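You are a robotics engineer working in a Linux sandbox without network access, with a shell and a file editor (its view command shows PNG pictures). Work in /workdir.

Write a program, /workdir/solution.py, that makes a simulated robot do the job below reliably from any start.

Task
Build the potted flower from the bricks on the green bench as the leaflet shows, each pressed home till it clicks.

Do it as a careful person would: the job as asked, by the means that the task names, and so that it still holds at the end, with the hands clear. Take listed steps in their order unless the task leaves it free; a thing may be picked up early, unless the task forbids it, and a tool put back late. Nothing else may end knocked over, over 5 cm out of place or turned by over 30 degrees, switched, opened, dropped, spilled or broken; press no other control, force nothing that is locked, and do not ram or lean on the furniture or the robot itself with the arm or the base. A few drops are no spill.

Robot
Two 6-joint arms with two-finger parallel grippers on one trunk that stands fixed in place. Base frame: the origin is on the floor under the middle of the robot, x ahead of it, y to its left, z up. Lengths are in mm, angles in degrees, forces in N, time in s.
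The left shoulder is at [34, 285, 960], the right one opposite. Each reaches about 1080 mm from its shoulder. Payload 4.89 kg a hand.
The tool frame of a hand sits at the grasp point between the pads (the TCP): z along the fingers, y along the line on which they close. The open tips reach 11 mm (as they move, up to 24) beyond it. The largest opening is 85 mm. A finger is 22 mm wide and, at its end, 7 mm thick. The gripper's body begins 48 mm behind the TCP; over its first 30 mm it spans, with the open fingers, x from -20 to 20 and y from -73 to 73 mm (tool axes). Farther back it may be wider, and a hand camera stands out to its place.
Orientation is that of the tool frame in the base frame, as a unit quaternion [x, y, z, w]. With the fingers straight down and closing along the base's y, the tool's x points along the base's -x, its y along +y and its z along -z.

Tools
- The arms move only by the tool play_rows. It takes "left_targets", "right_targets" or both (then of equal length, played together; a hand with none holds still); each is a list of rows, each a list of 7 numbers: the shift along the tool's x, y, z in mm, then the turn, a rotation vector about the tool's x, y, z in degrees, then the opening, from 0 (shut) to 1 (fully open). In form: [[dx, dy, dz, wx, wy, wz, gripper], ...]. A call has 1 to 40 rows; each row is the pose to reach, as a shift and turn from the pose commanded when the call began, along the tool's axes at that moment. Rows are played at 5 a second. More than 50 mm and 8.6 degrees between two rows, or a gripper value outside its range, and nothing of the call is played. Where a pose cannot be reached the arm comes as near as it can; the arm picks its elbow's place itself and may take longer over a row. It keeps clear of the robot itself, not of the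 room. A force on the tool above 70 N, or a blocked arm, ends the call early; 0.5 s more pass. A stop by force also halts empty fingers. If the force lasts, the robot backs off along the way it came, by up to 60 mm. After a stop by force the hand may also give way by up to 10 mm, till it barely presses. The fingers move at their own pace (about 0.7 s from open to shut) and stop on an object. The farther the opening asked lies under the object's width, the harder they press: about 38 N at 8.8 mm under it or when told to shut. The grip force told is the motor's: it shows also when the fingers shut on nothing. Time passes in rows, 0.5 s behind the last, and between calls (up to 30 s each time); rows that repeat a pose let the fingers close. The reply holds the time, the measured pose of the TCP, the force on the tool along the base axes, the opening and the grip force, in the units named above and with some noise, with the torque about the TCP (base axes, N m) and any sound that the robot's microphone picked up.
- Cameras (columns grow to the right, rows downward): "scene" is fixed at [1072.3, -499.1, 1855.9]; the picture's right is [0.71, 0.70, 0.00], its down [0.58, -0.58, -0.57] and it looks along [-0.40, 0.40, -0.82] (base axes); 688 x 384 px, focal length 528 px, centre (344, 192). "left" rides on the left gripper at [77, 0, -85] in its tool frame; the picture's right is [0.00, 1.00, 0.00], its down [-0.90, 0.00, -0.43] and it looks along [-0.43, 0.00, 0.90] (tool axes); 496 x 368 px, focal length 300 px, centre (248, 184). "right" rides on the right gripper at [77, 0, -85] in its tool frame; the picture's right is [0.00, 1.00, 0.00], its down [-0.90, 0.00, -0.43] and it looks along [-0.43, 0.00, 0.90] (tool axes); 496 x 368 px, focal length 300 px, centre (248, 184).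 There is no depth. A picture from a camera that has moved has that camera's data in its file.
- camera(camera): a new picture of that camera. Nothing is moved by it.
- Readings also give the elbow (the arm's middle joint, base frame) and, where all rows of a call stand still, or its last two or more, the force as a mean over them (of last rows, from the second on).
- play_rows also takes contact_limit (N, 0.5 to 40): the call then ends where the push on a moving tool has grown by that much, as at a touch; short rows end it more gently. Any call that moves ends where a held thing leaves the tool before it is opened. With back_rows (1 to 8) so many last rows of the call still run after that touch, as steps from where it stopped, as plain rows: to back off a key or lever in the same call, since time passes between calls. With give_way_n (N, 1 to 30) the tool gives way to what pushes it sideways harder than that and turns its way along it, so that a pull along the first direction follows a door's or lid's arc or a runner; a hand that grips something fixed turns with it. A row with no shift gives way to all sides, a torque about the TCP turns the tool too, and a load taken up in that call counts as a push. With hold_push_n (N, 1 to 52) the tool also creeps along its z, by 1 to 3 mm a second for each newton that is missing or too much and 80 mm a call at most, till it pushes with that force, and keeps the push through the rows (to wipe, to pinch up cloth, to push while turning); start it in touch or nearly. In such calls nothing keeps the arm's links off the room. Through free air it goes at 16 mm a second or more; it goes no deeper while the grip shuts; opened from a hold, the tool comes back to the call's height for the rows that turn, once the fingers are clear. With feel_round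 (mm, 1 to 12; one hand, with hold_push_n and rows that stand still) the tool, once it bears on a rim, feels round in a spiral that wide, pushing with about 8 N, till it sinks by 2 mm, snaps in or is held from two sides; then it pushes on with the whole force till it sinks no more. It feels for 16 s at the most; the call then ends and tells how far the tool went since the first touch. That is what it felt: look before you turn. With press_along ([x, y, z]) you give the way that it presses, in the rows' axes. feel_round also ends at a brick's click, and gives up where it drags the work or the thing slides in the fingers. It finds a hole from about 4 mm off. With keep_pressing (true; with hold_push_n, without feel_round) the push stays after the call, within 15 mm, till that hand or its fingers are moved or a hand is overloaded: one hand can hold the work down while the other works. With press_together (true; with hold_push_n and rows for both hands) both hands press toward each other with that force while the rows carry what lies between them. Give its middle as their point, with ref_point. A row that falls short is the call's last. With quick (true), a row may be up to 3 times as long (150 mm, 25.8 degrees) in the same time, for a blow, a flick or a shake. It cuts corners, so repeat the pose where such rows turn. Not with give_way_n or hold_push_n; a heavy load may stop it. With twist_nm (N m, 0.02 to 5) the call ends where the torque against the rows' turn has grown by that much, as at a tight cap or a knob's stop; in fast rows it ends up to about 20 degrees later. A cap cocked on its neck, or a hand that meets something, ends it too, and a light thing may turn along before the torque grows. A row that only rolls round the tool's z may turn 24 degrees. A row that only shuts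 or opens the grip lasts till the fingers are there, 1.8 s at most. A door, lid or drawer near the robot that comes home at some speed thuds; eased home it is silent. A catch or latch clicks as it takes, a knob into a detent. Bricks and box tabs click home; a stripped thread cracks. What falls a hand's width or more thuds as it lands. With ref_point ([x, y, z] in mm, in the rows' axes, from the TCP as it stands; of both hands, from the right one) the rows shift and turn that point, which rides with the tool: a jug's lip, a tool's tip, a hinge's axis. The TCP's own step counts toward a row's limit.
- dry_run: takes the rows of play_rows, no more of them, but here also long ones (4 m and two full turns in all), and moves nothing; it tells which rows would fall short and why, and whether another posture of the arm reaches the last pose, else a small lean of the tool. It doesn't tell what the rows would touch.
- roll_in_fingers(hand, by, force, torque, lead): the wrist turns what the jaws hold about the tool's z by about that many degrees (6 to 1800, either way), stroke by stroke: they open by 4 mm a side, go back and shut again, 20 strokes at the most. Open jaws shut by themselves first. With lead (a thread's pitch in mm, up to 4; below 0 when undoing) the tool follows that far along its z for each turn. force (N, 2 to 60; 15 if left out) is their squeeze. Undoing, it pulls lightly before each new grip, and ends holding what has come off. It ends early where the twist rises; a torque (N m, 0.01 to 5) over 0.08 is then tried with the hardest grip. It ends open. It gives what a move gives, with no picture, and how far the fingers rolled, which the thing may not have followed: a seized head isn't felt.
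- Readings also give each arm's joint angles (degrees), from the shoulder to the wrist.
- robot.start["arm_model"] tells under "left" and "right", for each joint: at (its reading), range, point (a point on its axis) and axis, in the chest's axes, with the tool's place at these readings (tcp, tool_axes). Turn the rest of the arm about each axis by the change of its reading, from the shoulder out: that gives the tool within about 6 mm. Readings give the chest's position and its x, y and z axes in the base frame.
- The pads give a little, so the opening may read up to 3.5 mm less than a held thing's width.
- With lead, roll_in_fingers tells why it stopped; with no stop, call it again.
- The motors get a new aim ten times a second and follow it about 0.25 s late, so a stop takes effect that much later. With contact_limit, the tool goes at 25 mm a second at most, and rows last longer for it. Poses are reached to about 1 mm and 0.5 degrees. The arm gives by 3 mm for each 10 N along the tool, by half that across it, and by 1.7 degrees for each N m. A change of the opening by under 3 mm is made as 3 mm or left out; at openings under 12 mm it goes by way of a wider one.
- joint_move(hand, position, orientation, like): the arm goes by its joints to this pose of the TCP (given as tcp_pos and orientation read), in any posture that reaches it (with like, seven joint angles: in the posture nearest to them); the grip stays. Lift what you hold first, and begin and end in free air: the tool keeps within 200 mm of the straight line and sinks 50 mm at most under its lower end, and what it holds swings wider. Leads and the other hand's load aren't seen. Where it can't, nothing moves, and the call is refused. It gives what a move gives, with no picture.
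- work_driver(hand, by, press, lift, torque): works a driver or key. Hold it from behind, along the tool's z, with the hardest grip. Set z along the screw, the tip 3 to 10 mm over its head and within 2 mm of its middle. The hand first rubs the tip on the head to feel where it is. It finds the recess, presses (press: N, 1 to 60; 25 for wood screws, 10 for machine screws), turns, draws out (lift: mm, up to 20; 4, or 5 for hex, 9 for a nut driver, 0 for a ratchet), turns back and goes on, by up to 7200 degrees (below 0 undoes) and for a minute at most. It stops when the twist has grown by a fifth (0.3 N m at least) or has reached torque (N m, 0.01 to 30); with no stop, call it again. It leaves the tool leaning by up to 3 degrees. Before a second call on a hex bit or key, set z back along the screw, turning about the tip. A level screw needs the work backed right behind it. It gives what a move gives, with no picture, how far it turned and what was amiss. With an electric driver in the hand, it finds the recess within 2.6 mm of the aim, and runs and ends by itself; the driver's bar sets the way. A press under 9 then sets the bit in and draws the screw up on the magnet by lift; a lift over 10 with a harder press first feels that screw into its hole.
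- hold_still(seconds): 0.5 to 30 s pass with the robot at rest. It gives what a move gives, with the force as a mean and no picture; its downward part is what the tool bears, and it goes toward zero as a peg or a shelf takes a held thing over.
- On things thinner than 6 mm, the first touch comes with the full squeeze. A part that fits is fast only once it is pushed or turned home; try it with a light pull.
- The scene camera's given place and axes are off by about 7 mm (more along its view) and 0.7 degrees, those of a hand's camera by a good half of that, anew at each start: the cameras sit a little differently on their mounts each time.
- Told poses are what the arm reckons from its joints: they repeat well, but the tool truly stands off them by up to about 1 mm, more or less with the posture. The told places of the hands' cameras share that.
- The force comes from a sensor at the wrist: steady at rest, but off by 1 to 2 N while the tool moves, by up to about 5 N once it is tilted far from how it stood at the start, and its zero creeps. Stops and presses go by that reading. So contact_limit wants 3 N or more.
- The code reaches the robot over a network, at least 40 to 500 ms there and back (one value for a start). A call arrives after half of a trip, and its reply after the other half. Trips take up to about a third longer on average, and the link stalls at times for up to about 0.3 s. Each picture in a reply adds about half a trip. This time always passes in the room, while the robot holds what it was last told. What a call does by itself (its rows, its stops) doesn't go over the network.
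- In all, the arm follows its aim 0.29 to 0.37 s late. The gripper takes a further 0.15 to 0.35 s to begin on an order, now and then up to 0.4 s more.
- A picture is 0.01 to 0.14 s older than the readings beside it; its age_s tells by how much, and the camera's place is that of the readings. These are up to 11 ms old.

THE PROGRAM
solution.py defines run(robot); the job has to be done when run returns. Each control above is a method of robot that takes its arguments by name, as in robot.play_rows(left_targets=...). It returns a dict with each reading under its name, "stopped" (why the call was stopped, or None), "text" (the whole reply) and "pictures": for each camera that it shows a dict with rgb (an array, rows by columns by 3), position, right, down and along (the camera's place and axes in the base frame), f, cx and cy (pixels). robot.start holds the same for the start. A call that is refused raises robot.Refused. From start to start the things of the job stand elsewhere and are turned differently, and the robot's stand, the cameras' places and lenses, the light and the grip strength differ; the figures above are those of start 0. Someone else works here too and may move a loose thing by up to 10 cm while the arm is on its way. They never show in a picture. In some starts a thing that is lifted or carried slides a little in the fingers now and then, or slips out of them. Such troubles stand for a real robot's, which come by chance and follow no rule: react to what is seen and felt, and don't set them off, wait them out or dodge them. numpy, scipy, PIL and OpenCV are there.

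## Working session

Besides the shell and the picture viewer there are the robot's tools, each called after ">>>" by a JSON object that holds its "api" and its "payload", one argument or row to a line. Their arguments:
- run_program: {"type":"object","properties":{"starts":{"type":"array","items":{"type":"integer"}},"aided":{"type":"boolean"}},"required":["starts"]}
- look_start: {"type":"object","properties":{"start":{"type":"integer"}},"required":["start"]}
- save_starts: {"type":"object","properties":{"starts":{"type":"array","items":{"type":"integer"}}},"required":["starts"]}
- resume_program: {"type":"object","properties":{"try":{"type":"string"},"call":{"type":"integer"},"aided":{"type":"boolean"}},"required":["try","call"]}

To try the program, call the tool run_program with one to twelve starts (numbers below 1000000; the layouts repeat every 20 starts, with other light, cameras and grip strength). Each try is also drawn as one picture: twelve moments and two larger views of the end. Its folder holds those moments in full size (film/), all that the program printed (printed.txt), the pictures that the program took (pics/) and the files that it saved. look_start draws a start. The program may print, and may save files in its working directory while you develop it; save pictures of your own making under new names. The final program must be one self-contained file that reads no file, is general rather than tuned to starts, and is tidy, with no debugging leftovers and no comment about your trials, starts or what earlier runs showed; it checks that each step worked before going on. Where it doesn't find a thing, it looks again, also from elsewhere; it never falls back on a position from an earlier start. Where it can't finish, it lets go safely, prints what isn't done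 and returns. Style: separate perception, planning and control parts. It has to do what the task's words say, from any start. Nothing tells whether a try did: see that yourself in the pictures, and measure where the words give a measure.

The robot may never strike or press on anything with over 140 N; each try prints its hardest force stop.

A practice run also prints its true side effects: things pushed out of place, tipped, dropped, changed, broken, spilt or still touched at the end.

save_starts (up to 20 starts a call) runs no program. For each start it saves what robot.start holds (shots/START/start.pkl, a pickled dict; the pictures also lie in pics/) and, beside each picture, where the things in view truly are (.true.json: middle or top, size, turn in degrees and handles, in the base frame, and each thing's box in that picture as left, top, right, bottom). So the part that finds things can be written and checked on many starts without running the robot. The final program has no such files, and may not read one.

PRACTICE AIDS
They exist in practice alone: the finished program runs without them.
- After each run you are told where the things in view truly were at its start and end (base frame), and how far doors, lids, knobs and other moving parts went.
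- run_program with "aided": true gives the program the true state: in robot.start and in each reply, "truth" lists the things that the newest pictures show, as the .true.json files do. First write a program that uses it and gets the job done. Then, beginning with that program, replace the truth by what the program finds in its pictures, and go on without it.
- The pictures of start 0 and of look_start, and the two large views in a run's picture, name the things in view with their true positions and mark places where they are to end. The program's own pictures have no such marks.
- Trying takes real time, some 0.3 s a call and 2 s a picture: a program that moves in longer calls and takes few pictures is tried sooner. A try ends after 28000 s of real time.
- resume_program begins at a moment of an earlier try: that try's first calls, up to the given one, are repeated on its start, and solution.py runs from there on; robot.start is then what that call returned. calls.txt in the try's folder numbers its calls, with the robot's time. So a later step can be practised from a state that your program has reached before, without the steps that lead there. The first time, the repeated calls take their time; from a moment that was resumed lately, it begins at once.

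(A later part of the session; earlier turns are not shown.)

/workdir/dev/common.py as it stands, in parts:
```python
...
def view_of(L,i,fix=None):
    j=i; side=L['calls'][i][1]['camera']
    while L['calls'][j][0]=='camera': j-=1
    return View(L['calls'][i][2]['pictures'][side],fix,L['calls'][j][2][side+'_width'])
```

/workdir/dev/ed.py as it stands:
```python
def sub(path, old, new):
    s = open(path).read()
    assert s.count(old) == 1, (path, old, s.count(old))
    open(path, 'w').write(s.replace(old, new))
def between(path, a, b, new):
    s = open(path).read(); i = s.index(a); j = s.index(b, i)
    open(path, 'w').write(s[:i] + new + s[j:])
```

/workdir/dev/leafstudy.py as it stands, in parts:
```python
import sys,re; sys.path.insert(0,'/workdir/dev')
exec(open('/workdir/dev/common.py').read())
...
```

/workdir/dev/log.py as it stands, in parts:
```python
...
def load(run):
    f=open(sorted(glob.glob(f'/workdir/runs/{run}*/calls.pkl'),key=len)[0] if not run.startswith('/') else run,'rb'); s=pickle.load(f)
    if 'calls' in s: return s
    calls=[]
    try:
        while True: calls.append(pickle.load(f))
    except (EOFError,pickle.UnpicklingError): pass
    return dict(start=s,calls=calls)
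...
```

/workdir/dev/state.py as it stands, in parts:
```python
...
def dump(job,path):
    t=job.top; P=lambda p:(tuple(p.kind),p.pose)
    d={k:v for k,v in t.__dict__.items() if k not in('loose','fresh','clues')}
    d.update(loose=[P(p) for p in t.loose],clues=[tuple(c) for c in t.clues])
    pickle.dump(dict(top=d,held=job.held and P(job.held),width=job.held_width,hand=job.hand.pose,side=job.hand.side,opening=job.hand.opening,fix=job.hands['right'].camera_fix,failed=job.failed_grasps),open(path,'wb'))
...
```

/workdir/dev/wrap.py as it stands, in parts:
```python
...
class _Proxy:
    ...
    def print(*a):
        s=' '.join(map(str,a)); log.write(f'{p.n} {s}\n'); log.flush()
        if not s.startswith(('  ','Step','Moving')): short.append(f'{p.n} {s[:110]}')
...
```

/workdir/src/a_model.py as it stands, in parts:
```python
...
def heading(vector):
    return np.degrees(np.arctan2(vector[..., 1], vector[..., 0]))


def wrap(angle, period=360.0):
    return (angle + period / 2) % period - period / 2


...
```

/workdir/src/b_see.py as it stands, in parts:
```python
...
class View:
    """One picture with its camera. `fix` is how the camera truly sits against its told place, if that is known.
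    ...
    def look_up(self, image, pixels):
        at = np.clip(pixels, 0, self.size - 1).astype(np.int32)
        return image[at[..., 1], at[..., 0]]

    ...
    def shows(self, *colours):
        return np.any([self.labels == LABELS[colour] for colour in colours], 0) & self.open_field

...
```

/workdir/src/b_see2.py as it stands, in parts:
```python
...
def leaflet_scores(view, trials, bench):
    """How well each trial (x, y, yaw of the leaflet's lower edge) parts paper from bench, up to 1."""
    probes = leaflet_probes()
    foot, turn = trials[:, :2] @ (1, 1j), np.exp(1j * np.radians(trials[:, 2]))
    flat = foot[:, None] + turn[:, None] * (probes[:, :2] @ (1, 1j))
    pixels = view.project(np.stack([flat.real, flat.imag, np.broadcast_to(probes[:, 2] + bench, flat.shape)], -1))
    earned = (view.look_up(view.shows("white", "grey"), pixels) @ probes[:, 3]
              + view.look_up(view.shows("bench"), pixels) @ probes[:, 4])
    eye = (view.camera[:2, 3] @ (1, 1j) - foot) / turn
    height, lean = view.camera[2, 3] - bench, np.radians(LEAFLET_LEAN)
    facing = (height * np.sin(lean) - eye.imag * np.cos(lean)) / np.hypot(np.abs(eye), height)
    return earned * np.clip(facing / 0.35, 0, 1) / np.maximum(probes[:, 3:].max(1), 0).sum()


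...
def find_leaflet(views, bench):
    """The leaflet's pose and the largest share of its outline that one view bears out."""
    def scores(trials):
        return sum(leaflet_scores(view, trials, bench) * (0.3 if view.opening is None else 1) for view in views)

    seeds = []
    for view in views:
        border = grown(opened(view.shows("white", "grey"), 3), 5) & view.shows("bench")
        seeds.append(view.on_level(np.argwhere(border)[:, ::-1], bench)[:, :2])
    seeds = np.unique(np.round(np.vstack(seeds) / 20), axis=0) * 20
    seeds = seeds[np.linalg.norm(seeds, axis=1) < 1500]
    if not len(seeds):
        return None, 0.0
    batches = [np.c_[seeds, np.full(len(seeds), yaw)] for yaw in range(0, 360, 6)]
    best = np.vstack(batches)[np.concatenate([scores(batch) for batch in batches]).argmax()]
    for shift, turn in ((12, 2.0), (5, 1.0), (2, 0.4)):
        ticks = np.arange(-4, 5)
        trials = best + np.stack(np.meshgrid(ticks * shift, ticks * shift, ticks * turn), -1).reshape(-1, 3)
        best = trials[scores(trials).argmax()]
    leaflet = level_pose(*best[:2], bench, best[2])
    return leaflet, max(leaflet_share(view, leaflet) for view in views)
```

```bash
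cd /workdir; export OMP_NUM_THREADS=1; cp src/b_see2.py /tmp/b_see2_old.py; cat > /tmp/e2.py <<'EOF'
import sys; sys.path.insert(0,'/workdir/dev')
from ed import sub
P='/workdir/src/b_see2.py'
sub(P,'''    """How well each trial (x, y, yaw of the leaflet's lower edge) parts paper from bench, up to 1."""
''','''    """How well each trial (x, y, yaw of the leaflet's lower edge) parts paper from bench, up to 1.

    Bare bench also lies along the bench's own edge, so it earns no more than the paper beside it does.
    """
''')
sub(P,'''    earned = (view.look_up(view.shows("white", "grey"), pixels) @ probes[:, 3]
              + view.look_up(view.shows("bench"), pixels) @ probes[:, 4])
''','''    paper = view.look_up(view.shows("white", "grey"), pixels) @ probes[:, 3]
    earned = paper + np.minimum(view.look_up(view.shows("bench"), pixels) @ probes[:, 4], np.maximum(paper, 0))
''')
sub(P,'''    seeds = []
    for view in views:
''','''    def refined(trial):
        for shift, turn in ((16, 3.0), (8, 1.5), (4, 0.8), (2, 0.4)):
            trials = trial + np.array(list(product(range(-3, 4), repeat=3))) * (shift, shift, turn)
            trial = trials[scores(trials).argmax()]
        return trial

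    seeds, starts = [], []
    for view in views:
''')
sub(P,'''    best = np.vstack(batches)[np.concatenate([scores(batch) for batch in batches]).argmax()]
    for shift, turn in ((12, 2.0), (5, 1.0), (2, 0.4)):
        ticks = np.arange(-4, 5)
        trials = best + np.stack(np.meshgrid(ticks * shift, ticks * shift, ticks * turn), -1).reshape(-1, 3)
        best = trials[scores(trials).argmax()]
''','''    for trial in np.vstack(batches)[np.argsort(-np.concatenate([scores(batch) for batch in batches]))[:500]]:
        if all(np.hypot(*(trial - other)[:2]) > 70 or abs(wrap(trial[2] - other[2])) > 20 for other in starts):
            starts.append(trial)
    ends = np.array([refined(trial) for trial in starts[:8]])
    best = ends[scores(ends).argmax()]
''')
EOF
python3 /tmp/e2.py
cat > dev/leafstudy2.py <<'EOF'
import sys,re; sys.path.insert(0,'/workdir/dev')
exec(open('/workdir/dev/common.py').read())
from log import load
OLD=dict(globals()); exec(open('/tmp/b_see2_old.py').read(),OLD)
run=sys.argv[1]; L=load(run)
idx=[int(l.split()[0]) for l in open(f'/workdir/runs/{run}/log.txt') if 'bench [' in l]
last=idx[1] if len(idx)>1 else 30
end=next(i for i in range(last,len(L['calls'])) if L['calls'][i][1].get('contact_limit') or i==len(L['calls'])-1)-3
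cams=[i for i in range(end) if L['calls'][i][0]=='camera']
scene=[View(L['calls'][i][2]['pictures']['scene']) for i in cams if L['calls'][i][1]['camera']=='scene'][:2]; hand=[view_of(L,i) for i in cams if L['calls'][i][1]['camera']!='scene']
out={}
for name,f in (('old',OLD['find_leaflet']),('new',find_leaflet)):
    for what,views in (('first',scene),('all',scene+hand)):
        t=time.process_time(); l,s=f(views,740.); out[name,what]=(*l[:2,3],heading(l[:3,0]),s,time.process_time()-t)
pickle.dump(out,open(f'/tmp/leaf2_{run}.pkl','wb'))
EOF
time python3 dev/leafstudy2.py 034_start95316; python3 -c "
import pickle,numpy as np
for k,v in pickle.load(open('/tmp/leaf2_034_start95316.pkl','rb')).items(): print(k,np.round(v,2))"; timeout 560 sh -c "ls runs | grep -E '^0(2[3-6]|3[1-4])' | sort -r | xargs -P2 -n1 python3 dev/leafstudy2.py"; ls /tmp/leaf2_* | wc -l
```

```text
('old', 'first') [6.50e+02 2.27e+02 2.40e+00 7.90e-01 3.30e-01]
('old', 'all') [6.41e+02 2.18e+02 6.00e-01 5.50e-01 2.58e+00]
('new', 'first') [6.50e+02 2.28e+02 2.30e+00 7.80e-01 4.40e-01]
('new', 'all') [6.30e+02 2.18e+02 4.00e-01 5.00e-01 3.53e+00]
92
real	0m7.316s
user	0m7.235s
sys	0m0.087s
```

```bash
cd /workdir; ls; ls dev; wc -l src/*; diff /tmp/b_see2_old.py src/b_see2.py; cat dev/leafstudy2.py; cat /tmp/s7.py
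```

```text
dev
pics
runs
shots
solution.py
src
src_bak_0100
src_bak_0400
src_bak_0650
src_bak_0920
src_bak_1000
src_bak_1115
src_bak_1240
start0
aimlog.py
aimstudy.py
audit.py
c_held.py
clicks.py
colours.py
common.py
ed.py
exp1.py
far.py
final.sh
layouts.py
leaf.json
leaf2.json
leaf_dev.py
leafstudy.py
leafstudy2.py
lib0.py
log.py
looks.py
make.sh
mont.py
replay.py
show.py
show2.py
state.py
sticklog.py
t6.py
t_cal.py
t_cal2.py
t_carry.py
t_conf.py
t_det.py
t_dims.py
t_fk.py
t_hand.py
t_hang.py
t_held.py
t_held2.py
t_ik.py
t_leaf.py
t_leaf2.py
t_map.py
t_map2.py
t_mount.py
t_ov.py
t_over.py
t_perch.py
t_plan.py
t_plan2.py
t_probe.py
t_rep.py
t_rep2.py
t_scan.py
t_seat.py
t_slot.py
t_stick.py
t_tile.py
t_top.py
t_under.py
t_under2.py
trace.py
wrap.py
x_drop.py
x_flip.py
x_hand.py
x_probe.py
x_stick.py
   311 src/a_model.py
   420 src/b_see.py
    65 src/b_see2.py
   541 src/b_see3.py
   535 src/c_plan.py
   125 src/d_control.py
   552 src/e_job.py
  2549 total
19c19,22
<     """How well each trial (x, y, yaw of the leaflet's lower edge) parts paper from bench, up to 1."""
---
>     """How well each trial (x, y, yaw of the leaflet's lower edge) parts paper from bench, up to 1.
> 
>     Bare bench also lies along the bench's own edge, so it earns no more than the paper beside it does.
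>     """
24,25c27,28
<     earned = (view.look_up(view.shows("white", "grey"), pixels) @ probes[:, 3]
<               + view.look_up(view.shows("bench"), pixels) @ probes[:, 4])
---
>     paper = view.look_up(view.shows("white", "grey"), pixels) @ probes[:, 3]
>     earned = paper + np.minimum(view.look_up(view.shows("bench"), pixels) @ probes[:, 4], np.maximum(paper, 0))
41c44,50
<     seeds = []
---
>     def refined(trial):
>         for shift, turn in ((16, 3.0), (8, 1.5), (4, 0.8), (2, 0.4)):
>             trials = trial + np.array(list(product(range(-3, 4), repeat=3))) * (shift, shift, turn)
>             trial = trials[scores(trials).argmax()]
>         return trial
> 
>     seeds, starts = [], []
50,54c59,63
<     best = np.vstack(batches)[np.concatenate([scores(batch) for batch in batches]).argmax()]
<     for shift, turn in ((12, 2.0), (5, 1.0), (2, 0.4)):
<         ticks = np.arange(-4, 5)
<         trials = best + np.stack(np.meshgrid(ticks * shift, ticks * shift, ticks * turn), -1).reshape(-1, 3)
<         best = trials[scores(trials).argmax()]
---
>     for trial in np.vstack(batches)[np.argsort(-np.concatenate([scores(batch) for batch in batches]))[:500]]:
>         if all(np.hypot(*(trial - other)[:2]) > 70 or abs(wrap(trial[2] - other[2])) > 20 for other in starts):
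>             starts.append(trial)
>     ends = np.array([refined(trial) for trial in starts[:8]])
>     best = ends[scores(ends).argmax()]
import sys,re; sys.path.insert(0,'/workdir/dev')
exec(open('/workdir/dev/common.py').read())
from log import load
OLD=dict(globals()); exec(open('/tmp/b_see2_old.py').read(),OLD)
run=sys.argv[1]; L=load(run)
idx=[int(l.split()[0]) for l in open(f'/workdir/runs/{run}/log.txt') if 'bench [' in l]
last=idx[1] if len(idx)>1 else 30
end=next(i for i in range(last,len(L['calls'])) if L['calls'][i][1].get('contact_limit') or i==len(L['calls'])-1)-3
cams=[i for i in range(end) if L['calls'][i][0]=='camera']
scene=[View(L['calls'][i][2]['pictures']['scene']) for i in cams if L['calls'][i][1]['camera']=='scene'][:2]; hand=[view_of(L,i) for i in cams if L['calls'][i][1]['camera']!='scene']
out={}
for name,f in (('old',OLD['find_leaflet']),('new',find_leaflet)):
    for what,views in (('first',scene),('all',scene+hand)):
        t=time.process_time(); l,s=f(views,740.); out[name,what]=(*l[:2,3],heading(l[:3,0]),s,time.process_time()-t)
pickle.dump(out,open(f'/tmp/leaf2_{run}.pkl','wb'))
import sys; sys.path.insert(0,'/workdir/dev')
exec(open('/workdir/dev/common.py').read())
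from log import load
L=load('034_start95316'); top,d=state('034_start95316',36)
views=[View(L['calls'][i][2]['pictures']['scene']) for i in (0,5)]+[view_of(L,i,d['fix']) for i in (7,9,11,13,15,17,19,21,29,31,33,35)]
T=np.array([[650,227,2],[772,-201,180.]])
ims=[]
for v in views:
    print(leaflet_scores(v,T,739.8))
for k in (1,2,3,8,9,12):
    v=views[k]; ims+= [cv2.resize(np.uint8(v.rgb[...,::-1]),(496,368)),cv2.resize(lab(v),(496,368))]
mont(ims,4,'/tmp/m.png',0.75)
```

```bash
cd /workdir; cat src/b_see2.py; grep -n "leaflet" src/e_job.py src/c_plan.py src/b_see3.py src/b_see.py src/a_model.py; cat > /tmp/an.py <<'E'
import pickle,glob,re,numpy as np,collections
R=collections.defaultdict(list)
for f in sorted(glob.glob('/tmp/leaf2_*.pkl')):
    run=f[len('/tmp/leaf2_'):-4]; s=int(run.split('start')[1]); R[s%20].append((run,pickle.load(open(f,'rb'))))
for k in sorted(R):
    A=np.array([o['new','all'][:3] for _,o in R[k]]); 
    ref=np.median(A[:,:2],0); yaw=A[:,2]
    print('layout',k,np.round(ref),len(A))
    for run,o in R[k]:
        print('  ',run.ljust(18),' | '.join('%5.0f %5.0f %5.0f s%.2f'%(o[key][0]-ref[0],o[key][1]-ref[1],o[key][2],o[key][3]) for key in (('old','first'),('new','first'),('old','all'),('new','all'))), '%.1f'%o['new','all'][4])
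E
python3 /tmp/an.py
```

```text
@lru_cache(maxsize=None)
def leaflet_probes():
    """Points in the leaflet's frame, with what each earns if it shows paper and if it shows bench."""
    half, lean = LEAFLET_WIDTH / 2, pose(turn=(-LEAFLET_LEAN, 0, 0))
    across, up = np.linspace(25 - half, half - 25, 12), np.linspace(25, LEAFLET_HEIGHT - 25, 7)
    rows = [(*carry(lean, (x, 0, z)), 0.5, -0.5) for x in across[::2] for z in up[1::2]]
    for gap in (4, 10, 22):
        rows += [(*carry(lean, (x, 0, gap)), 1, -1) for x in across]
        rows += [(x, -gap, 0, -1, 1) for x in across]
        for side in (-1, 1):
            rows += [(*carry(lean, (side * (half - gap), 0, z)), 1, -1) for z in up]
            rows += [(*carry(lean, (side * (half + gap), 0, z)), -0.5, 0.3) for z in up]
    return np.array(rows, np.float32)


def leaflet_scores(view, trials, bench):
    """How well each trial (x, y, yaw of the leaflet's lower edge) parts paper from bench, up to 1.

    Bare bench also lies along the bench's own edge, so it earns no more than the paper beside it does.
    """
    probes = leaflet_probes()
    foot, turn = trials[:, :2] @ (1, 1j), np.exp(1j * np.radians(trials[:, 2]))
    flat = foot[:, None] + turn[:, None] * (probes[:, :2] @ (1, 1j))
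    pixels = view.project(np.stack([flat.real, flat.imag, np.broadcast_to(probes[:, 2] + bench, flat.shape)], -1))
    paper = view.look_up(view.shows("white", "grey"), pixels) @ probes[:, 3]
    earned = paper + np.minimum(view.look_up(view.shows("bench"), pixels) @ probes[:, 4], np.maximum(paper, 0))
    eye = (view.camera[:2, 3] @ (1, 1j) - foot) / turn
    height, lean = view.camera[2, 3] - bench, np.radians(LEAFLET_LEAN)
    facing = (height * np.sin(lean) - eye.imag * np.cos(lean)) / np.hypot(np.abs(eye), height)
    return earned * np.clip(facing / 0.35, 0, 1) / np.maximum(probes[:, 3:].max(1), 0).sum()


def leaflet_share(view, leaflet):
    return leaflet_scores(view, np.array([[*leaflet[:2, 3], heading(leaflet[:3, 0])]]), leaflet[2, 3])[0]


def find_leaflet(views, bench):
    """The leaflet's pose and the largest share of its outline that one view bears out."""
    def scores(trials):
        return sum(leaflet_scores(view, trials, bench) * (0.3 if view.opening is None else 1) for view in views)

    def refined(trial):
        for shift, turn in ((16, 3.0), (8, 1.5), (4, 0.8), (2, 0.4)):
            trials = trial + np.array(list(product(range(-3, 4), repeat=3))) * (shift, shift, turn)
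            trial = trials[scores(trials).argmax()]
        return trial

    seeds, starts = [], []
    for view in views:
        border = grown(opened(view.shows("white", "grey"), 3), 5) & view.shows("bench")
        seeds.append(view.on_level(np.argwhere(border)[:, ::-1], bench)[:, :2])
    seeds = np.unique(np.round(np.vstack(seeds) / 20), axis=0) * 20
    seeds = seeds[np.linalg.norm(seeds, axis=1) < 1500]
    if not len(seeds):
        return None, 0.0
    batches = [np.c_[seeds, np.full(len(seeds), yaw)] for yaw in range(0, 360, 6)]
    for trial in np.vstack(batches)[np.argsort(-np.concatenate([scores(batch) for batch in batches]))[:500]]:
        if all(np.hypot(*(trial - other)[:2]) > 70 or abs(wrap(trial[2] - other[2])) > 20 for other in starts):
            starts.append(trial)
    ends = np.array([refined(trial) for trial in starts[:8]])
    best = ends[scores(ends).argmax()]
    leaflet = level_pose(*best[:2], bench, best[2])
    return leaflet, max(leaflet_share(view, leaflet) for view in views)
src/e_job.py:126:        if not self.search(lambda: self.place_leaflet(overviews, 0.5 if len(self.early_pictures) < 4 else 0.25),
src/e_job.py:128:            print("The leaflet is nowhere in sight.")
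src/e_job.py:137:        if self.place_leaflet(overviews, 0.25):
src/e_job.py:138:            if max(leaflet_share(view, top.leaflet) for view in self.early_views()) > 0.15:
src/e_job.py:139:                top.leaflet_margin = np.array([20.0, 7.0, 10.0])
src/e_job.py:146:    def place_leaflet(self, overviews, least_share):
src/e_job.py:147:        leaflet, share = find_leaflet([*overviews, *self.early_views()], self.top.height)
src/e_job.py:149:            self.top.leaflet = leaflet
src/c_plan.py:115:    """What an arm has to keep clear of: its stand, the bench, the leaflet, and all parts or the given ones."""
src/b_see3.py:308:        self.leaflet, self.leaflet_margin, self.caution = None, 30.0, 1.0
src/b_see3.py:329:        return [] if self.leaflet is None else leaflet_boxes(self.leaflet, self.leaflet_margin * self.caution)
src/b_see3.py:378:        """A mask of the picture without the leaflet and these parts."""
src/a_model.py:1:"""Builds the potted flower of the brick leaflet.
src/a_model.py:3:The file has five parts: what is known beforehand (bricks, leaflet, robot), perception, planning,
src/a_model.py:74:# The leaflet's steps 2 to 11, layer on layer over the base plate: (kind, x, y in studs, turn).
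src/a_model.py:182:def leaflet_boxes(foot, margin):
src/a_model.py:219:def leaflet_slots():
src/a_model.py:236:SLOTS = leaflet_slots()
layout 0 [529. 224.] 6
   023_start40            9   -13     1 s0.78 |     9   -12     1 s0.78 |    -7     6     0 s0.46 |    -9     4    -1 s0.47 4.3
   025_start60            5     0     1 s0.81 |     5     0     1 s0.81 |     5    -4     0 s0.80 |     5    -4     0 s0.80 2.6
   026_start9320         31    -1    -1 s0.80 |    33     0    -1 s0.80 |     5     0     0 s0.53 |    53     0     1 s0.69 4.6
   031_start9320         31    -1    -1 s0.80 |    33     0    -1 s0.80 |    -2    -1     0 s0.58 |     1     0     0 s0.64 4.2
   032_start9340         -7     9     1 s0.74 |    -9    10     1 s0.75 |    -6     7    -0 s0.70 |    -9     6    -1 s0.63 2.9
   034_start9320         31    -1    -1 s0.80 |    33     0    -1 s0.80 |     2    -1     0 s0.58 |    -1     0     0 s0.63 3.7
layout 1 [650. 314.] 5
   023_start41            9    -5     1 s0.78 |     6    -6     0 s0.80 |     1     4    -0 s0.54 |     4     4     0 s0.54 3.6
   025_start61           45   -27    -1 s0.73 |    44   -26    -0 s0.73 |     1     1    -0 s0.66 |     0     2    -0 s0.64 8.3
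   026_start10401         7   -11    -1 s0.79 |     6   -10    -1 s0.80 |     5   -12    -0 s0.80 |     6   -10    -1 s0.80 2.5
   031_start20001        22   -12     1 s0.79 |    22   -12     1 s0.79 |    -5    -1     0 s0.45 |    -6     0     0 s0.44 5.2
   033_start81001       -12     8     1 s0.75 |   -12     8     1 s0.75 |   -21     1    -2 s0.62 |   -18     0    -2 s0.60 2.8
layout 2 [763. 321.] 6
   023_start42           25   -16    -0 s0.79 |    25   -13    -1 s0.79 |    23    -3    -1 s0.52 |    23    -3    -1 s0.52 3.8
   025_start62            6     4    -2 s0.78 |    11     5    -2 s0.77 |  -223  -301   126 s0.08 |     5     5    -2 s0.77 2.9
   026_start11502        14   -16    -1 s0.80 |    15   -15    -0 s0.80 |     2     1    -1 s0.44 |    -5    -5    -4 s0.55 3.4
   031_start9322          0    10    -1 s0.76 |    -1    11    -0 s0.78 |     4     4    -1 s0.62 |     3     3    -2 s0.61 3.1
   032_start50002         2     8     1 s0.79 |     1     7    -1 s0.78 |    -3    -6    -2 s0.50 |    -3    -5    -1 s0.49 3.3
   033_start91402        12     4    -1 s0.76 |    11     5    -1 s0.76 |    -1     4    -1 s0.74 |    -5     5    -1 s0.71 4.3
layout 3 [553. 218.] 6
   023_start43            7     9    -1 s0.76 |     9     8    -2 s0.76 |     2     2     0 s0.56 |    -1     2     0 s0.53 3.4
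   025_start63           -6     5    -1 s0.82 |    -5     6    -2 s0.80 |    -1    -3    -0 s0.62 |     1    -4    -0 s0.63 3.8
   026_start12603         0   -11     1 s0.79 |    -1   -10     1 s0.79 |     0    -9     0 s0.75 |     5   -12     1 s0.78 2.4
   031_start20003        14    11     0 s0.77 |    11    12     0 s0.78 |     8    -1    -1 s0.57 |     7     2    -2 s0.62 2.7
   033_start82303        12    -1     0 s0.82 |    13    -2     0 s0.83 |    -4     0    -0 s0.62 |    -3     0     0 s0.62 3.7
   034_start82303        12    -1     0 s0.82 |    13    -2     0 s0.83 |     0     0    -0 s0.69 |    -3     0    -0 s0.66 3.8
layout 4 [476. 200.] 3
   024_start44          -17   -11    -5 s0.84 |   -22   -12    -5 s0.83 |    -1     2    -6 s0.42 |     0     0    -6 s0.36 2.5
   025_start64           15   -22    -4 s0.78 |    12   -22    -4 s0.78 |    -5    -2    -6 s0.46 |    -6    -2    -5 s0.46 2.9
   032_start20004       -10   -18    -5 s0.78 |   -10   -18    -5 s0.78 |    -1     0    -6 s0.45 |     0     0    -6 s0.45 3.4
layout 5 [590. 269.] 6
   023_start45           27   -38    -1 s0.74 |    30   -39    -1 s0.75 |     3     0    -0 s0.38 |     4     1    -0 s0.38 2.8
   025_start65           18    -2     0 s0.78 |    18    -1     0 s0.79 |    18    -4    -1 s0.75 |     0    -5    -2 s0.59 4.5
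   031_start70005       -11   -19    -1 s0.79 |    -8   -19    -1 s0.79 |    -7     0    -2 s0.48 |     2    -1    -2 s0.44 8.5
   033_start83605       -25    34    -1 s0.75 |   -26    35    -1 s0.76 |     6     2    -1 s0.51 |     0     3    -1 s0.45 4.5
   034_start70005       -11   -19    -1 s0.79 |    -8   -19    -1 s0.79 |   -16    -2    -1 s0.48 |   -18    -1    -2 s0.49 7.4
   034_start83605       -25    34    -1 s0.75 |   -26    35    -1 s0.76 |     4     1    -1 s0.61 |     0     1    -2 s0.60 5.3
layout 6 [676. 168.] 3
   024_start46            1     8     0 s0.77 |     0     8     0 s0.77 |     1    -1     2 s0.50 |     4     0     1 s0.51 3.3
   025_start66           10   -15     2 s0.80 |    10   -14     2 s0.79 |    -1    -1    -0 s0.50 |    -6     0    -0 s0.50 5.5
   032_start60006         6   -10     1 s0.84 |     6   -10     1 s0.84 |     4     2     1 s0.59 |     0     2     0 s0.61 7.6
layout 7 [583. 192.] 4
   023_start47           22   -19    -0 s0.76 |    11   -18     0 s0.77 |    -1     1    -0 s0.53 |     1     2    -0 s0.54 9.6
   025_start67            2     3     0 s0.79 |     3     4     0 s0.79 |    -5    -1    -0 s0.71 |    -1    -2    -0 s0.69 4.9
   031_start60007         7    -9     0 s0.80 |    11   -10     1 s0.80 |     1    -1    -0 s0.61 |     1    -2    -0 s0.63 8.1
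   033_start84907        49   -39     1 s0.76 |    47   -38     0 s0.77 |     0     1    -1 s0.63 |    -1     2    -1 s0.60 10.9
layout 8 [562.  90.] 6
   024_start48           -2    10   -12 s0.75 |    -2    10   -12 s0.75 |    -3     5   -13 s0.58 |    -4     4   -13 s0.57 9.3
   025_start68           -5    -7   -12 s0.73 |    -6    -8   -12 s0.72 |     0    -2   -13 s0.58 |     0    -2   -13 s0.59 19.6
   032_start31008         8     1   -12 s0.73 |    12     0   -12 s0.74 |    -1    -2   -14 s0.61 |     0     0   -13 s0.65 10.0
   033_start92708        13   -10   -12 s0.74 |    14   -10   -12 s0.74 |    16   -10   -12 s0.70 |    16   -10   -12 s0.74 2.8
   034_start31008         8     1   -12 s0.73 |    12     0   -12 s0.74 |    -1    -2   -13 s0.61 |     0     0   -13 s0.65 9.8
   034_start92708        13   -10   -12 s0.74 |    14   -10   -12 s0.74 |    -5     0   -12 s0.64 |   -10     0   -12 s0.66 11.8
layout 9 [599. 264.] 4
   023_start49           -2     5     1 s0.80 |    -1     4     2 s0.82 |    -3    -4     0 s0.65 |     1     0     1 s0.75 2.9
   025_start69           10   -17     0 s0.76 |    17   -16     0 s0.79 |   -26  -421  -180 s0.18 |     9     6    -0 s0.46 3.1
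   031_start31009        -8     3    -0 s0.79 |    -7     2     0 s0.80 |    -2     1     0 s0.76 |    -1     0     0 s0.74 3.1
   033_start86209         4    -2    -0 s0.80 |     5    -2     1 s0.80 |    -1    -4     0 s0.74 |    -1    -4     0 s0.74 3.0
layout 10 [706. 214.] 3
   024_start50          -11   -19     0 s0.75 |   -12   -18     0 s0.76 |    -8     1     0 s0.53 |    -8     0     0 s0.57 6.3
   025_start70          -11    15     1 s0.78 |   -10    14     1 s0.78 |    -5     1    -0 s0.48 |     0     0    -1 s0.49 3.8
   032_start50010        10    -5     1 s0.83 |    10    -6     1 s0.83 |    10    -6     1 s0.80 |    10    -6     1 s0.80 6.0
layout 11 [ 743. -301.] 4
   024_start51           24    19   -47 s0.80 |    27    17   -46 s0.81 |    -5     1   -46 s0.65 |     1    -5   -46 s0.65 6.5
   026_start1011         12    21   -46 s0.76 |    11    21   -47 s0.76 |     0     8   -46 s0.44 |    -1     9   -47 s0.44 4.7
   031_start70011       -14     4   -45 s0.81 |   -15     1   -45 s0.81 |    -2     0   -46 s0.52 |    -1    -1   -46 s0.50 9.6
   032_start50011        23    32   -45 s0.74 |    17    37   -46 s0.75 |     4     1   -47 s0.45 |     5     1   -47 s0.44 3.9
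layout 12 [598. 224.] 5
   024_start52          -12   -19     1 s0.82 |   -14   -20     1 s0.82 |    -6     1     3 s0.52 |    -6     0     2 s0.55 11.1
   026_start2412          8    11     1 s0.76 |     8    12     1 s0.76 |     3    -1     0 s0.54 |     4     0    -0 s0.54 4.1
   032_start70012        55   -44     1 s0.77 |    48   -44     1 s0.77 |     0    -9     1 s0.63 |     0   -10     1 s0.61 8.9
   033_start94012         7   -31     1 s0.83 |     6   -30     1 s0.84 |    -7    -1     0 s0.32 |    -8     0     0 s0.32 2.5
   034_start70012        55   -44     1 s0.77 |    48   -44     1 s0.77 |     2    -9     2 s0.60 |     0    -8     2 s0.61 8.9
layout 13 [712. 152.] 5
   023_start53           -7    17     3 s0.77 |   -10    18     3 s0.78 |    -2     1     3 s0.44 |     0     0     4 s0.48 4.0
   025_start73           18   -15     1 s0.80 |    18   -14     2 s0.80 |    -1    -1     3 s0.57 |     0     0     3 s0.56 12.2
   031_start70013         3     8     3 s0.78 |     4     8     3 s0.79 |     3     1     3 s0.61 |    80     6     3 s0.39 4.2
   033_start87513       -16    20     3 s0.74 |   -30    18     3 s0.74 |  -144    -7     3 s0.41 |   -16     0     3 s0.45 3.5
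   034_start87513       -16    20     3 s0.74 |   -30    18     3 s0.74 |  -142    -7     2 s0.42 |   -16     0     3 s0.45 3.3
layout 14 [626. 164.] 3
   024_start54            1     0     1 s0.80 |     0    -2     0 s0.81 |     1    -4     0 s0.77 |    -6    -6     1 s0.66 2.6
   026_start3714         -8    16     1 s0.76 |    -6    16     1 s0.75 |    -1     1    -0 s0.46 |     0     0    -1 s0.44 3.4
   032_start442014       10     5    -0 s0.78 |    14     4    -0 s0.79 |     5     1     0 s0.66 |     2     2    -0 s0.71 3.2
layout 15 [582. 176.] 3
   024_start55           34   -32     1 s0.78 |    34   -32     1 s0.79 |     3    -7     0 s0.63 |     0    -8     0 s0.57 9.4
   026_start4815          8    23     1 s0.78 |     8    22     1 s0.78 |    20    -1     0 s0.56 |    18     0     1 s0.55 3.6
   032_start70015         3     2     0 s0.81 |     4     2     0 s0.79 |    -2    -1     1 s0.63 |    -2     0     1 s0.73 4.1
layout 16 [634. 220.] 5
   023_start56           16     3     2 s0.80 |    16     4     2 s0.80 |     9     0     1 s0.58 |    10     0     1 s0.67 4.2
   026_start5916          8   -13     1 s0.77 |    10   -14     1 s0.76 |     0    -3     1 s0.52 |    -2    -4     1 s0.51 4.4
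   032_start60016       -40    38     0 s0.75 |   -20    36     1 s0.75 |     1     9     1 s0.47 |     0     8     2 s0.48 4.8
   033_start95316        16     7     2 s0.79 |    16     8     2 s0.78 |     8     2     1 s0.69 |     8     0     1 s0.62 4.0
   034_start95316        16     7     2 s0.79 |    16     8     2 s0.78 |     7    -2     1 s0.55 |    -4    -2     0 s0.50 4.1
layout 17 [594. 168.] 7
   024_start57            5     0    -0 s0.75 |     6     2    -0 s0.77 |     0     2    -1 s0.73 |     0     0    -1 s0.73 7.3
   026_start6017         28    -5    -2 s0.75 |    24    -4    -2 s0.74 |     1     5    -0 s0.61 |     0     4    -0 s0.60 7.9
   031_start6017         28    -5    -2 s0.75 |    24    -4    -2 s0.75 |     1     4    -1 s0.41 |     0     4    -1 s0.38 9.4
   031_start70017        11     7    -0 s0.76 |    12     8     0 s0.78 |     4     1    -2 s0.62 |     4     0    -2 s0.61 5.4
   033_start88817         4   -19     0 s0.75 |     4   -22    -1 s0.75 |     1    -1    -0 s0.42 |     0     0     0 s0.40 6.1
   034_start6017         28    -5    -2 s0.75 |    24    -4    -2 s0.74 |    -4     4    -1 s0.60 |    -2     4    -1 s0.60 7.8
   034_start88817         4   -19     0 s0.75 |     4   -22    -1 s0.75 |     3    -1     0 s0.41 |     0    -2    -1 s0.41 6.3
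layout 18 [616. 168.] 3
   024_start58            0   -15     1 s0.76 |     0   -16     2 s0.75 |   -11    -5     1 s0.56 |   -10    -4     1 s0.57 9.2
   026_start7118          0     2     1 s0.76 |     0     2     2 s0.75 |     1     1     1 s0.76 |     0     0     2 s0.74 3.9
   032_start50018        13     5     2 s0.79 |    14     2     1 s0.79 |     2     1     1 s0.64 |     8     2     0 s0.73 4.5
layout 19 [628. 320.] 5
   023_start59           -7    31     0 s0.75 |    -2    32     0 s0.75 |    13     0    -0 s0.57 |     8     2    -1 s0.55 4.4
   026_start8219         -2    -5     1 s0.76 |    -2    -4     1 s0.74 |    -1     2     0 s0.54 |     0     2     0 s0.55 2.7
   031_start70019        12    -5     1 s0.80 |    12    -6     1 s0.79 |    -1    -5    -1 s0.69 |     0    -4    -1 s0.68 3.8
   033_start90119        -9   -20     1 s0.78 |   -12   -20     0 s0.79 |   -11     0     0 s0.43 |   -14    -2     0 s0.44 2.8
   034_start90119        -9   -20     1 s0.78 |   -12   -20     0 s0.79 |   -11     0    -0 s0.44 |   -14     0    -0 s0.44 2.7
```

```bash
cd /workdir; sed -n 1,260p src/e_job.py
```

```text
# ======================================================================================================
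# The job
# ======================================================================================================

HOVER, TEST_LIFTS, MOST_PROUD = STUD_HEIGHT + 1.6, (7.0, 13.0), 2.5
WELL_AIMED, ON_BEVELS, MOST_HOPS = 0.5, STUD_HEIGHT - 1.1, 4
NUDGES = [(0, 0), (0, 0), (0.9, 0), (-0.9, 0), (0, 0.9), (0, -0.9), (1.8, 0), (-1.8, 0)]
SHARP_ENOUGH = 1.4
MOST_LOOKS, MOST_TROUBLES, MOST_ROUNDS = 12, 14, 40
CLICKED, SLID, NEITHER = range(3)


class Job:
    def __init__(self, robot):
        self.robot = robot
        self.top = Worktop()
        self.hands = {side: Hand(robot, side) for side in ARM_FOOT}
        self.hand = self.hands[BUILDER]
        self.held, self.held_is_seen = None, False
        self.held_width, self.held_opening = 0.0, 0.0
        self.early_pictures = []
        self.failed_grasps = []
        self.search_is_due, self.may_press = False, False

    # Moving and looking

    @property
    def room(self):
        return Room(self.top, self.hand.side)

    def route(self, goal, opening=None):
        return self.room.route(self.hand.pose, goal, max(self.hand.opening, opening or 0), self.held)

    def travel(self, goal, opening=None):
        way = self.route(goal, opening)
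        if way is None:
            raise Trouble("there is no clear way to the next place")
        self.hand.follow(way, opening)

    def switch_to(self, side):
        if side != self.hand.side:
            self.travel(PARKING[self.hand.side])
            self.hand = self.hands[side]

    def look(self):
        view, in_hand = self.hand.view(), []
        if self.held:
            found = held_pose(view, self.held)
            self.held_is_seen = found is not None
            self.held = Part(self.held.kind, found) if self.held_is_seen else self.held
            in_hand = moved([self.held], view.tool)
        self.top.take_in(view, in_hand)
        if self.early_pictures is not None:
            self.early_pictures.append((view.picture, view.opening))
        return view

    def look_from(self, tools):
        """Looks from the first of these poses that the builder can go to with room to spare; None if there is none."""
        self.switch_to(BUILDER)
        opening = None if self.held else FULL_OPENING
        for tool in tools[self.room.gap(tools, FULL_OPENING, self.held) > 15][:15]:
            way = self.route(tool, opening)
            if way:
                self.hand.follow(way, opening)
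                return self.look()
        return None

    def overview(self):
        arms = robot_balls({side: hand.pose for side, hand in self.hands.items()})
        return View(self.robot.camera(camera="scene")["pictures"]["scene"]).blind_to(arms)

    def examine(self, clue):
        """Looks closely, and from several sides if need be, at something that may be a missing part."""
        top, spot, eyes, outlines = self.top, clue.spot, [], []
        while len(eyes) < 4 and len(outlines) < 3:
            view = self.look_from(close_ups(spot, self.hand.pose, eyes))
            if view is None or clue.colour not in [kind.colour for kind in top.missing()]:
                return
            eyes.append(view.camera[:3, 3])
            outline = top.outline_near(view, clue.colour, spot)
            if outline:
                outlines.append(outline)
                spot = meeting_point(outlines, top.spot_behind(view, outline.middle))
            if not top.is_over_bench(spot) or not outlines and (len(eyes) > 1 or spot[2] < top.height + 15):
                return
        if len(outlines) > 1:
            top.add_stray(outlines, clue.colour, spot)

    def search(self, is_found, lowest=0.0, clues_after=MOST_LOOKS):
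        """Looks from one place after another till the test holds; tells whether it came to hold."""
        top, visited, examined = self.top, [], []
        for count in range(MOST_LOOKS):
            if is_found():
                return True
            wanted = [kind.colour for kind in top.missing()]
            clues = [clue for clue in top.clues if clue.colour in wanted and not any(
                clue.colour == old.colour and np.linalg.norm(clue.spot - old.spot) < 40 for old in examined)]
            if clues and count >= clues_after:
                examined.append(clues[-1])
                top.clues = [clue for clue in top.clues if clue is not clues[-1]]
                self.examine(clues[-1])
                continue
            if len(visited) in (4, 8) and not self.held:
                top.take_overview(self.overview())
                if self.route(PARKING[BUILDER]):
                    self.travel(PARKING[BUILDER])
                    top.take_overview(self.overview())
            view = self.look_from(vantages(top, self.hand.pose, visited, lowest))
            if view is None:
                break
            visited.append(view.tool)
        return is_found()

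    # Getting ready

    def prepare(self):
        top, overviews = self.top, [self.overview()]
        for hand in self.hands.values():
            hand.rise(max(0.0, top.height + ABOVE_LEAFLET + 90 - hand.height))
            hand.follow(glide(hand.side, hand.pose, PARKING[hand.side]), FULL_OPENING)
        overviews.append(self.overview())
        for view in overviews:
            top.note_bench(view)
        if not self.search(lambda: self.place_leaflet(overviews, 0.5 if len(self.early_pictures) < 4 else 0.25),
                           ABOVE_LEAFLET):
            print("The leaflet is nowhere in sight.")
        for view in overviews:
            top.take_overview(view)
        if not any(self.attempt(self.calibrate_camera) for _ in range(4)):
            raise Trouble("the base plate could not be seen well enough")
        top.loose, top.clues, top.looked[:] = [], [], 0
        for view in self.early_views():
            top.take_in(view)
        self.attempt(lambda: self.search(lambda: not top.missing(), clues_after=3))
        if self.place_leaflet(overviews, 0.25):
            if max(leaflet_share(view, top.leaflet) for view in self.early_views()) > 0.15:
                top.leaflet_margin = np.array([20.0, 7.0, 10.0])
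        self.early_pictures = None
        orient_base(top)

    def early_views(self):
        return (self.hand.view_of(picture, opening) for picture, opening in self.early_pictures)

    def place_leaflet(self, overviews, least_share):
        leaflet, share = find_leaflet([*overviews, *self.early_views()], self.top.height)
        if share > least_share:
            self.top.leaflet = leaflet
        return share > least_share

    def calibrate_camera(self):
        """Feels the bench's height, and learns from close views of the base plate how the camera sits."""
        top, hand, views = self.top, self.hand, []
        if self.search(lambda: top.base is not None):
            for tool in calibration_poses(top):
                if self.route(tool, FULL_OPENING):
                    self.travel(tool, FULL_OPENING)
                    views.append(self.look())
            self.feel_bench()
            hand.camera_fix = calibrate(views, top.base)
        if hand.camera_fix is None:
            top.base, top.looked[:] = None, 0
            raise Trouble("the base plate does not show clearly")

    def feel_bench(self):
        """Touches one free spot after another till the two lowest agree on the bench's height."""
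        top, hand, tried, heights = self.top, self.hand, [], []
        for spot in free_spots(top, 50, top.base[:3, 3])[:300]:
            tool = tool_pose(spot + (0, 0, tip_reach(0)), facing_yaw(BUILDER, spot))
            above = shifted(tool, (0, 0, LOOK_HEIGHT))
            if (len(tried) < 5 and all(np.linalg.norm(spot - other) > 60 for other in tried)
                    and self.room.gap_from_above([tool], 0)[0] > 15 and self.route(above)):
                tried.append(spot)
                self.travel(above, 0)
                if hand.feel(shifted(tool, (0, 0, -LIFT))):
                    heights = sorted([*heights, hand.height - tip_reach(hand.opening)])[:2]
                hand.move(above)
                print("   bench", spot, np.round(heights, 1))  # DEBUG
                if len(heights) == 2 and np.ptp(heights) < 2:
                    top.set_height(np.mean(heights))
                    return
        raise Trouble("the bench's height could not be felt")

    # Taking parts and setting them down

    def pick(self, planned):
        """Takes a part, after a last look at it from close by."""
        self.switch_to(planned.side)
        top, hand, kind = self.top, self.hand, planned.part.kind
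        self.failed_grasps.append(planned.tool)
        self.travel(shifted(planned.tool, (0, 0, LOOK_HEIGHT)), planned.opening)
        view = self.look()
        grasp = regrasp(top, planned)
        if grasp is None:
            top.doubt(planned.part)
            raise Trouble(f"the {kind} is not as it was")
        top.loose.remove(grasp.part)
        top.add_clue(kind.colour, grasp.part.middle)
        self.lower_fingers(grasp, hand.as_seen_in(view, grasp.tool))
        hand.set_fingers(0)
        if not grasp.width - 4 < hand.opening < grasp.breadth + 3:
            hand.set_fingers(grasp.opening)
            raise Trouble(f"the fingers did not close on the {kind}")
        self.held, self.held_width, self.held_opening = as_held(grasp), max(grasp.width, hand.opening), hand.opening
        if is_on_plant(top, grasp.part) and not self.comes_off_plant():
            self.let_go()
            self.may_press = True
            raise Trouble(f"the {kind} sticks to the plant")
        self.failed_grasps.pop()
        top.clues.pop()
        hand.rise(LIFT)

    def lower_fingers(self, grasp, tool):
        """Brings the open fingers down beside a part; for a low grip they feel for the bench."""
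        hand, bench = self.hand, self.top.height
        hand.move(shifted(tool, (0, 0, 24)), within=0.8)
        if fingertip_height(grasp.tool, grasp.width) < bench + 2:
            has_touched = hand.feel(shifted(tool, (0, 0, bench - 6 - fingertip_height(tool, hand.opening))))
            error = fingertip_height(hand.pose, hand.opening) - bench
            print(f"   low grip {error:.1f} {hand.opening:.1f}")  # DEBUG
            if not has_touched or abs(error) > 3.5:
                raise Trouble(f"the fingers did not reach the bench beside the {grasp.part.kind}")
            tool = shifted(tool, (0, 0, grasp.tool[2, 3] + error - tool[2, 3]))
            hand.play([tool] * 3)  # Fingers that the bench has bent spring back here, which may end the call early.
            hand.move(tool, within=0.4)
        elif hand.feel(tool):
            raise Trouble(f"a finger met something on the way down to the {grasp.part.kind}")

    def check_hold(self):
        if self.hand.opening < self.held_opening - 2.5:
            raise Trouble(f"the fingers have lost their hold on the {self.held.kind}")

    def sticks_to_plant(self):
        """Raises the held part bit by bit; if the plant comes along, sets both down again."""
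        hand, start, views = self.hand, self.hand.pose, [self.hand.view()]
        for height in TEST_LIFTS:
            hand.rise(height)
            views.append(hand.view())
            if plant_came_along(*views[-2:], self.top, self.held):
                hand.feel(shifted(start, (0, 0, -LIFT - 5)))
                return True
        return False

    def comes_off_plant(self):
        """Lifts the held part off the plant; one that has caught on the wrong studs is pried off."""
        top, hand = self.top, self.hand
        if not self.sticks_to_plant():
            return True
        if lies_in_slot(top, moved([self.held], hand.pose)[0]):
            return False
        print(f"Prying the {self.held.kind} off the plant.")
        hand.pry(prying_poses(top, hand.side, hand.pose, self.held, self.held_width))
        return not self.sticks_to_plant()

    def let_go(self):
        self.hand.set_fingers(self.held_width + OPENING_SPARE)
        self.held = None

    def leave_part(self):
```

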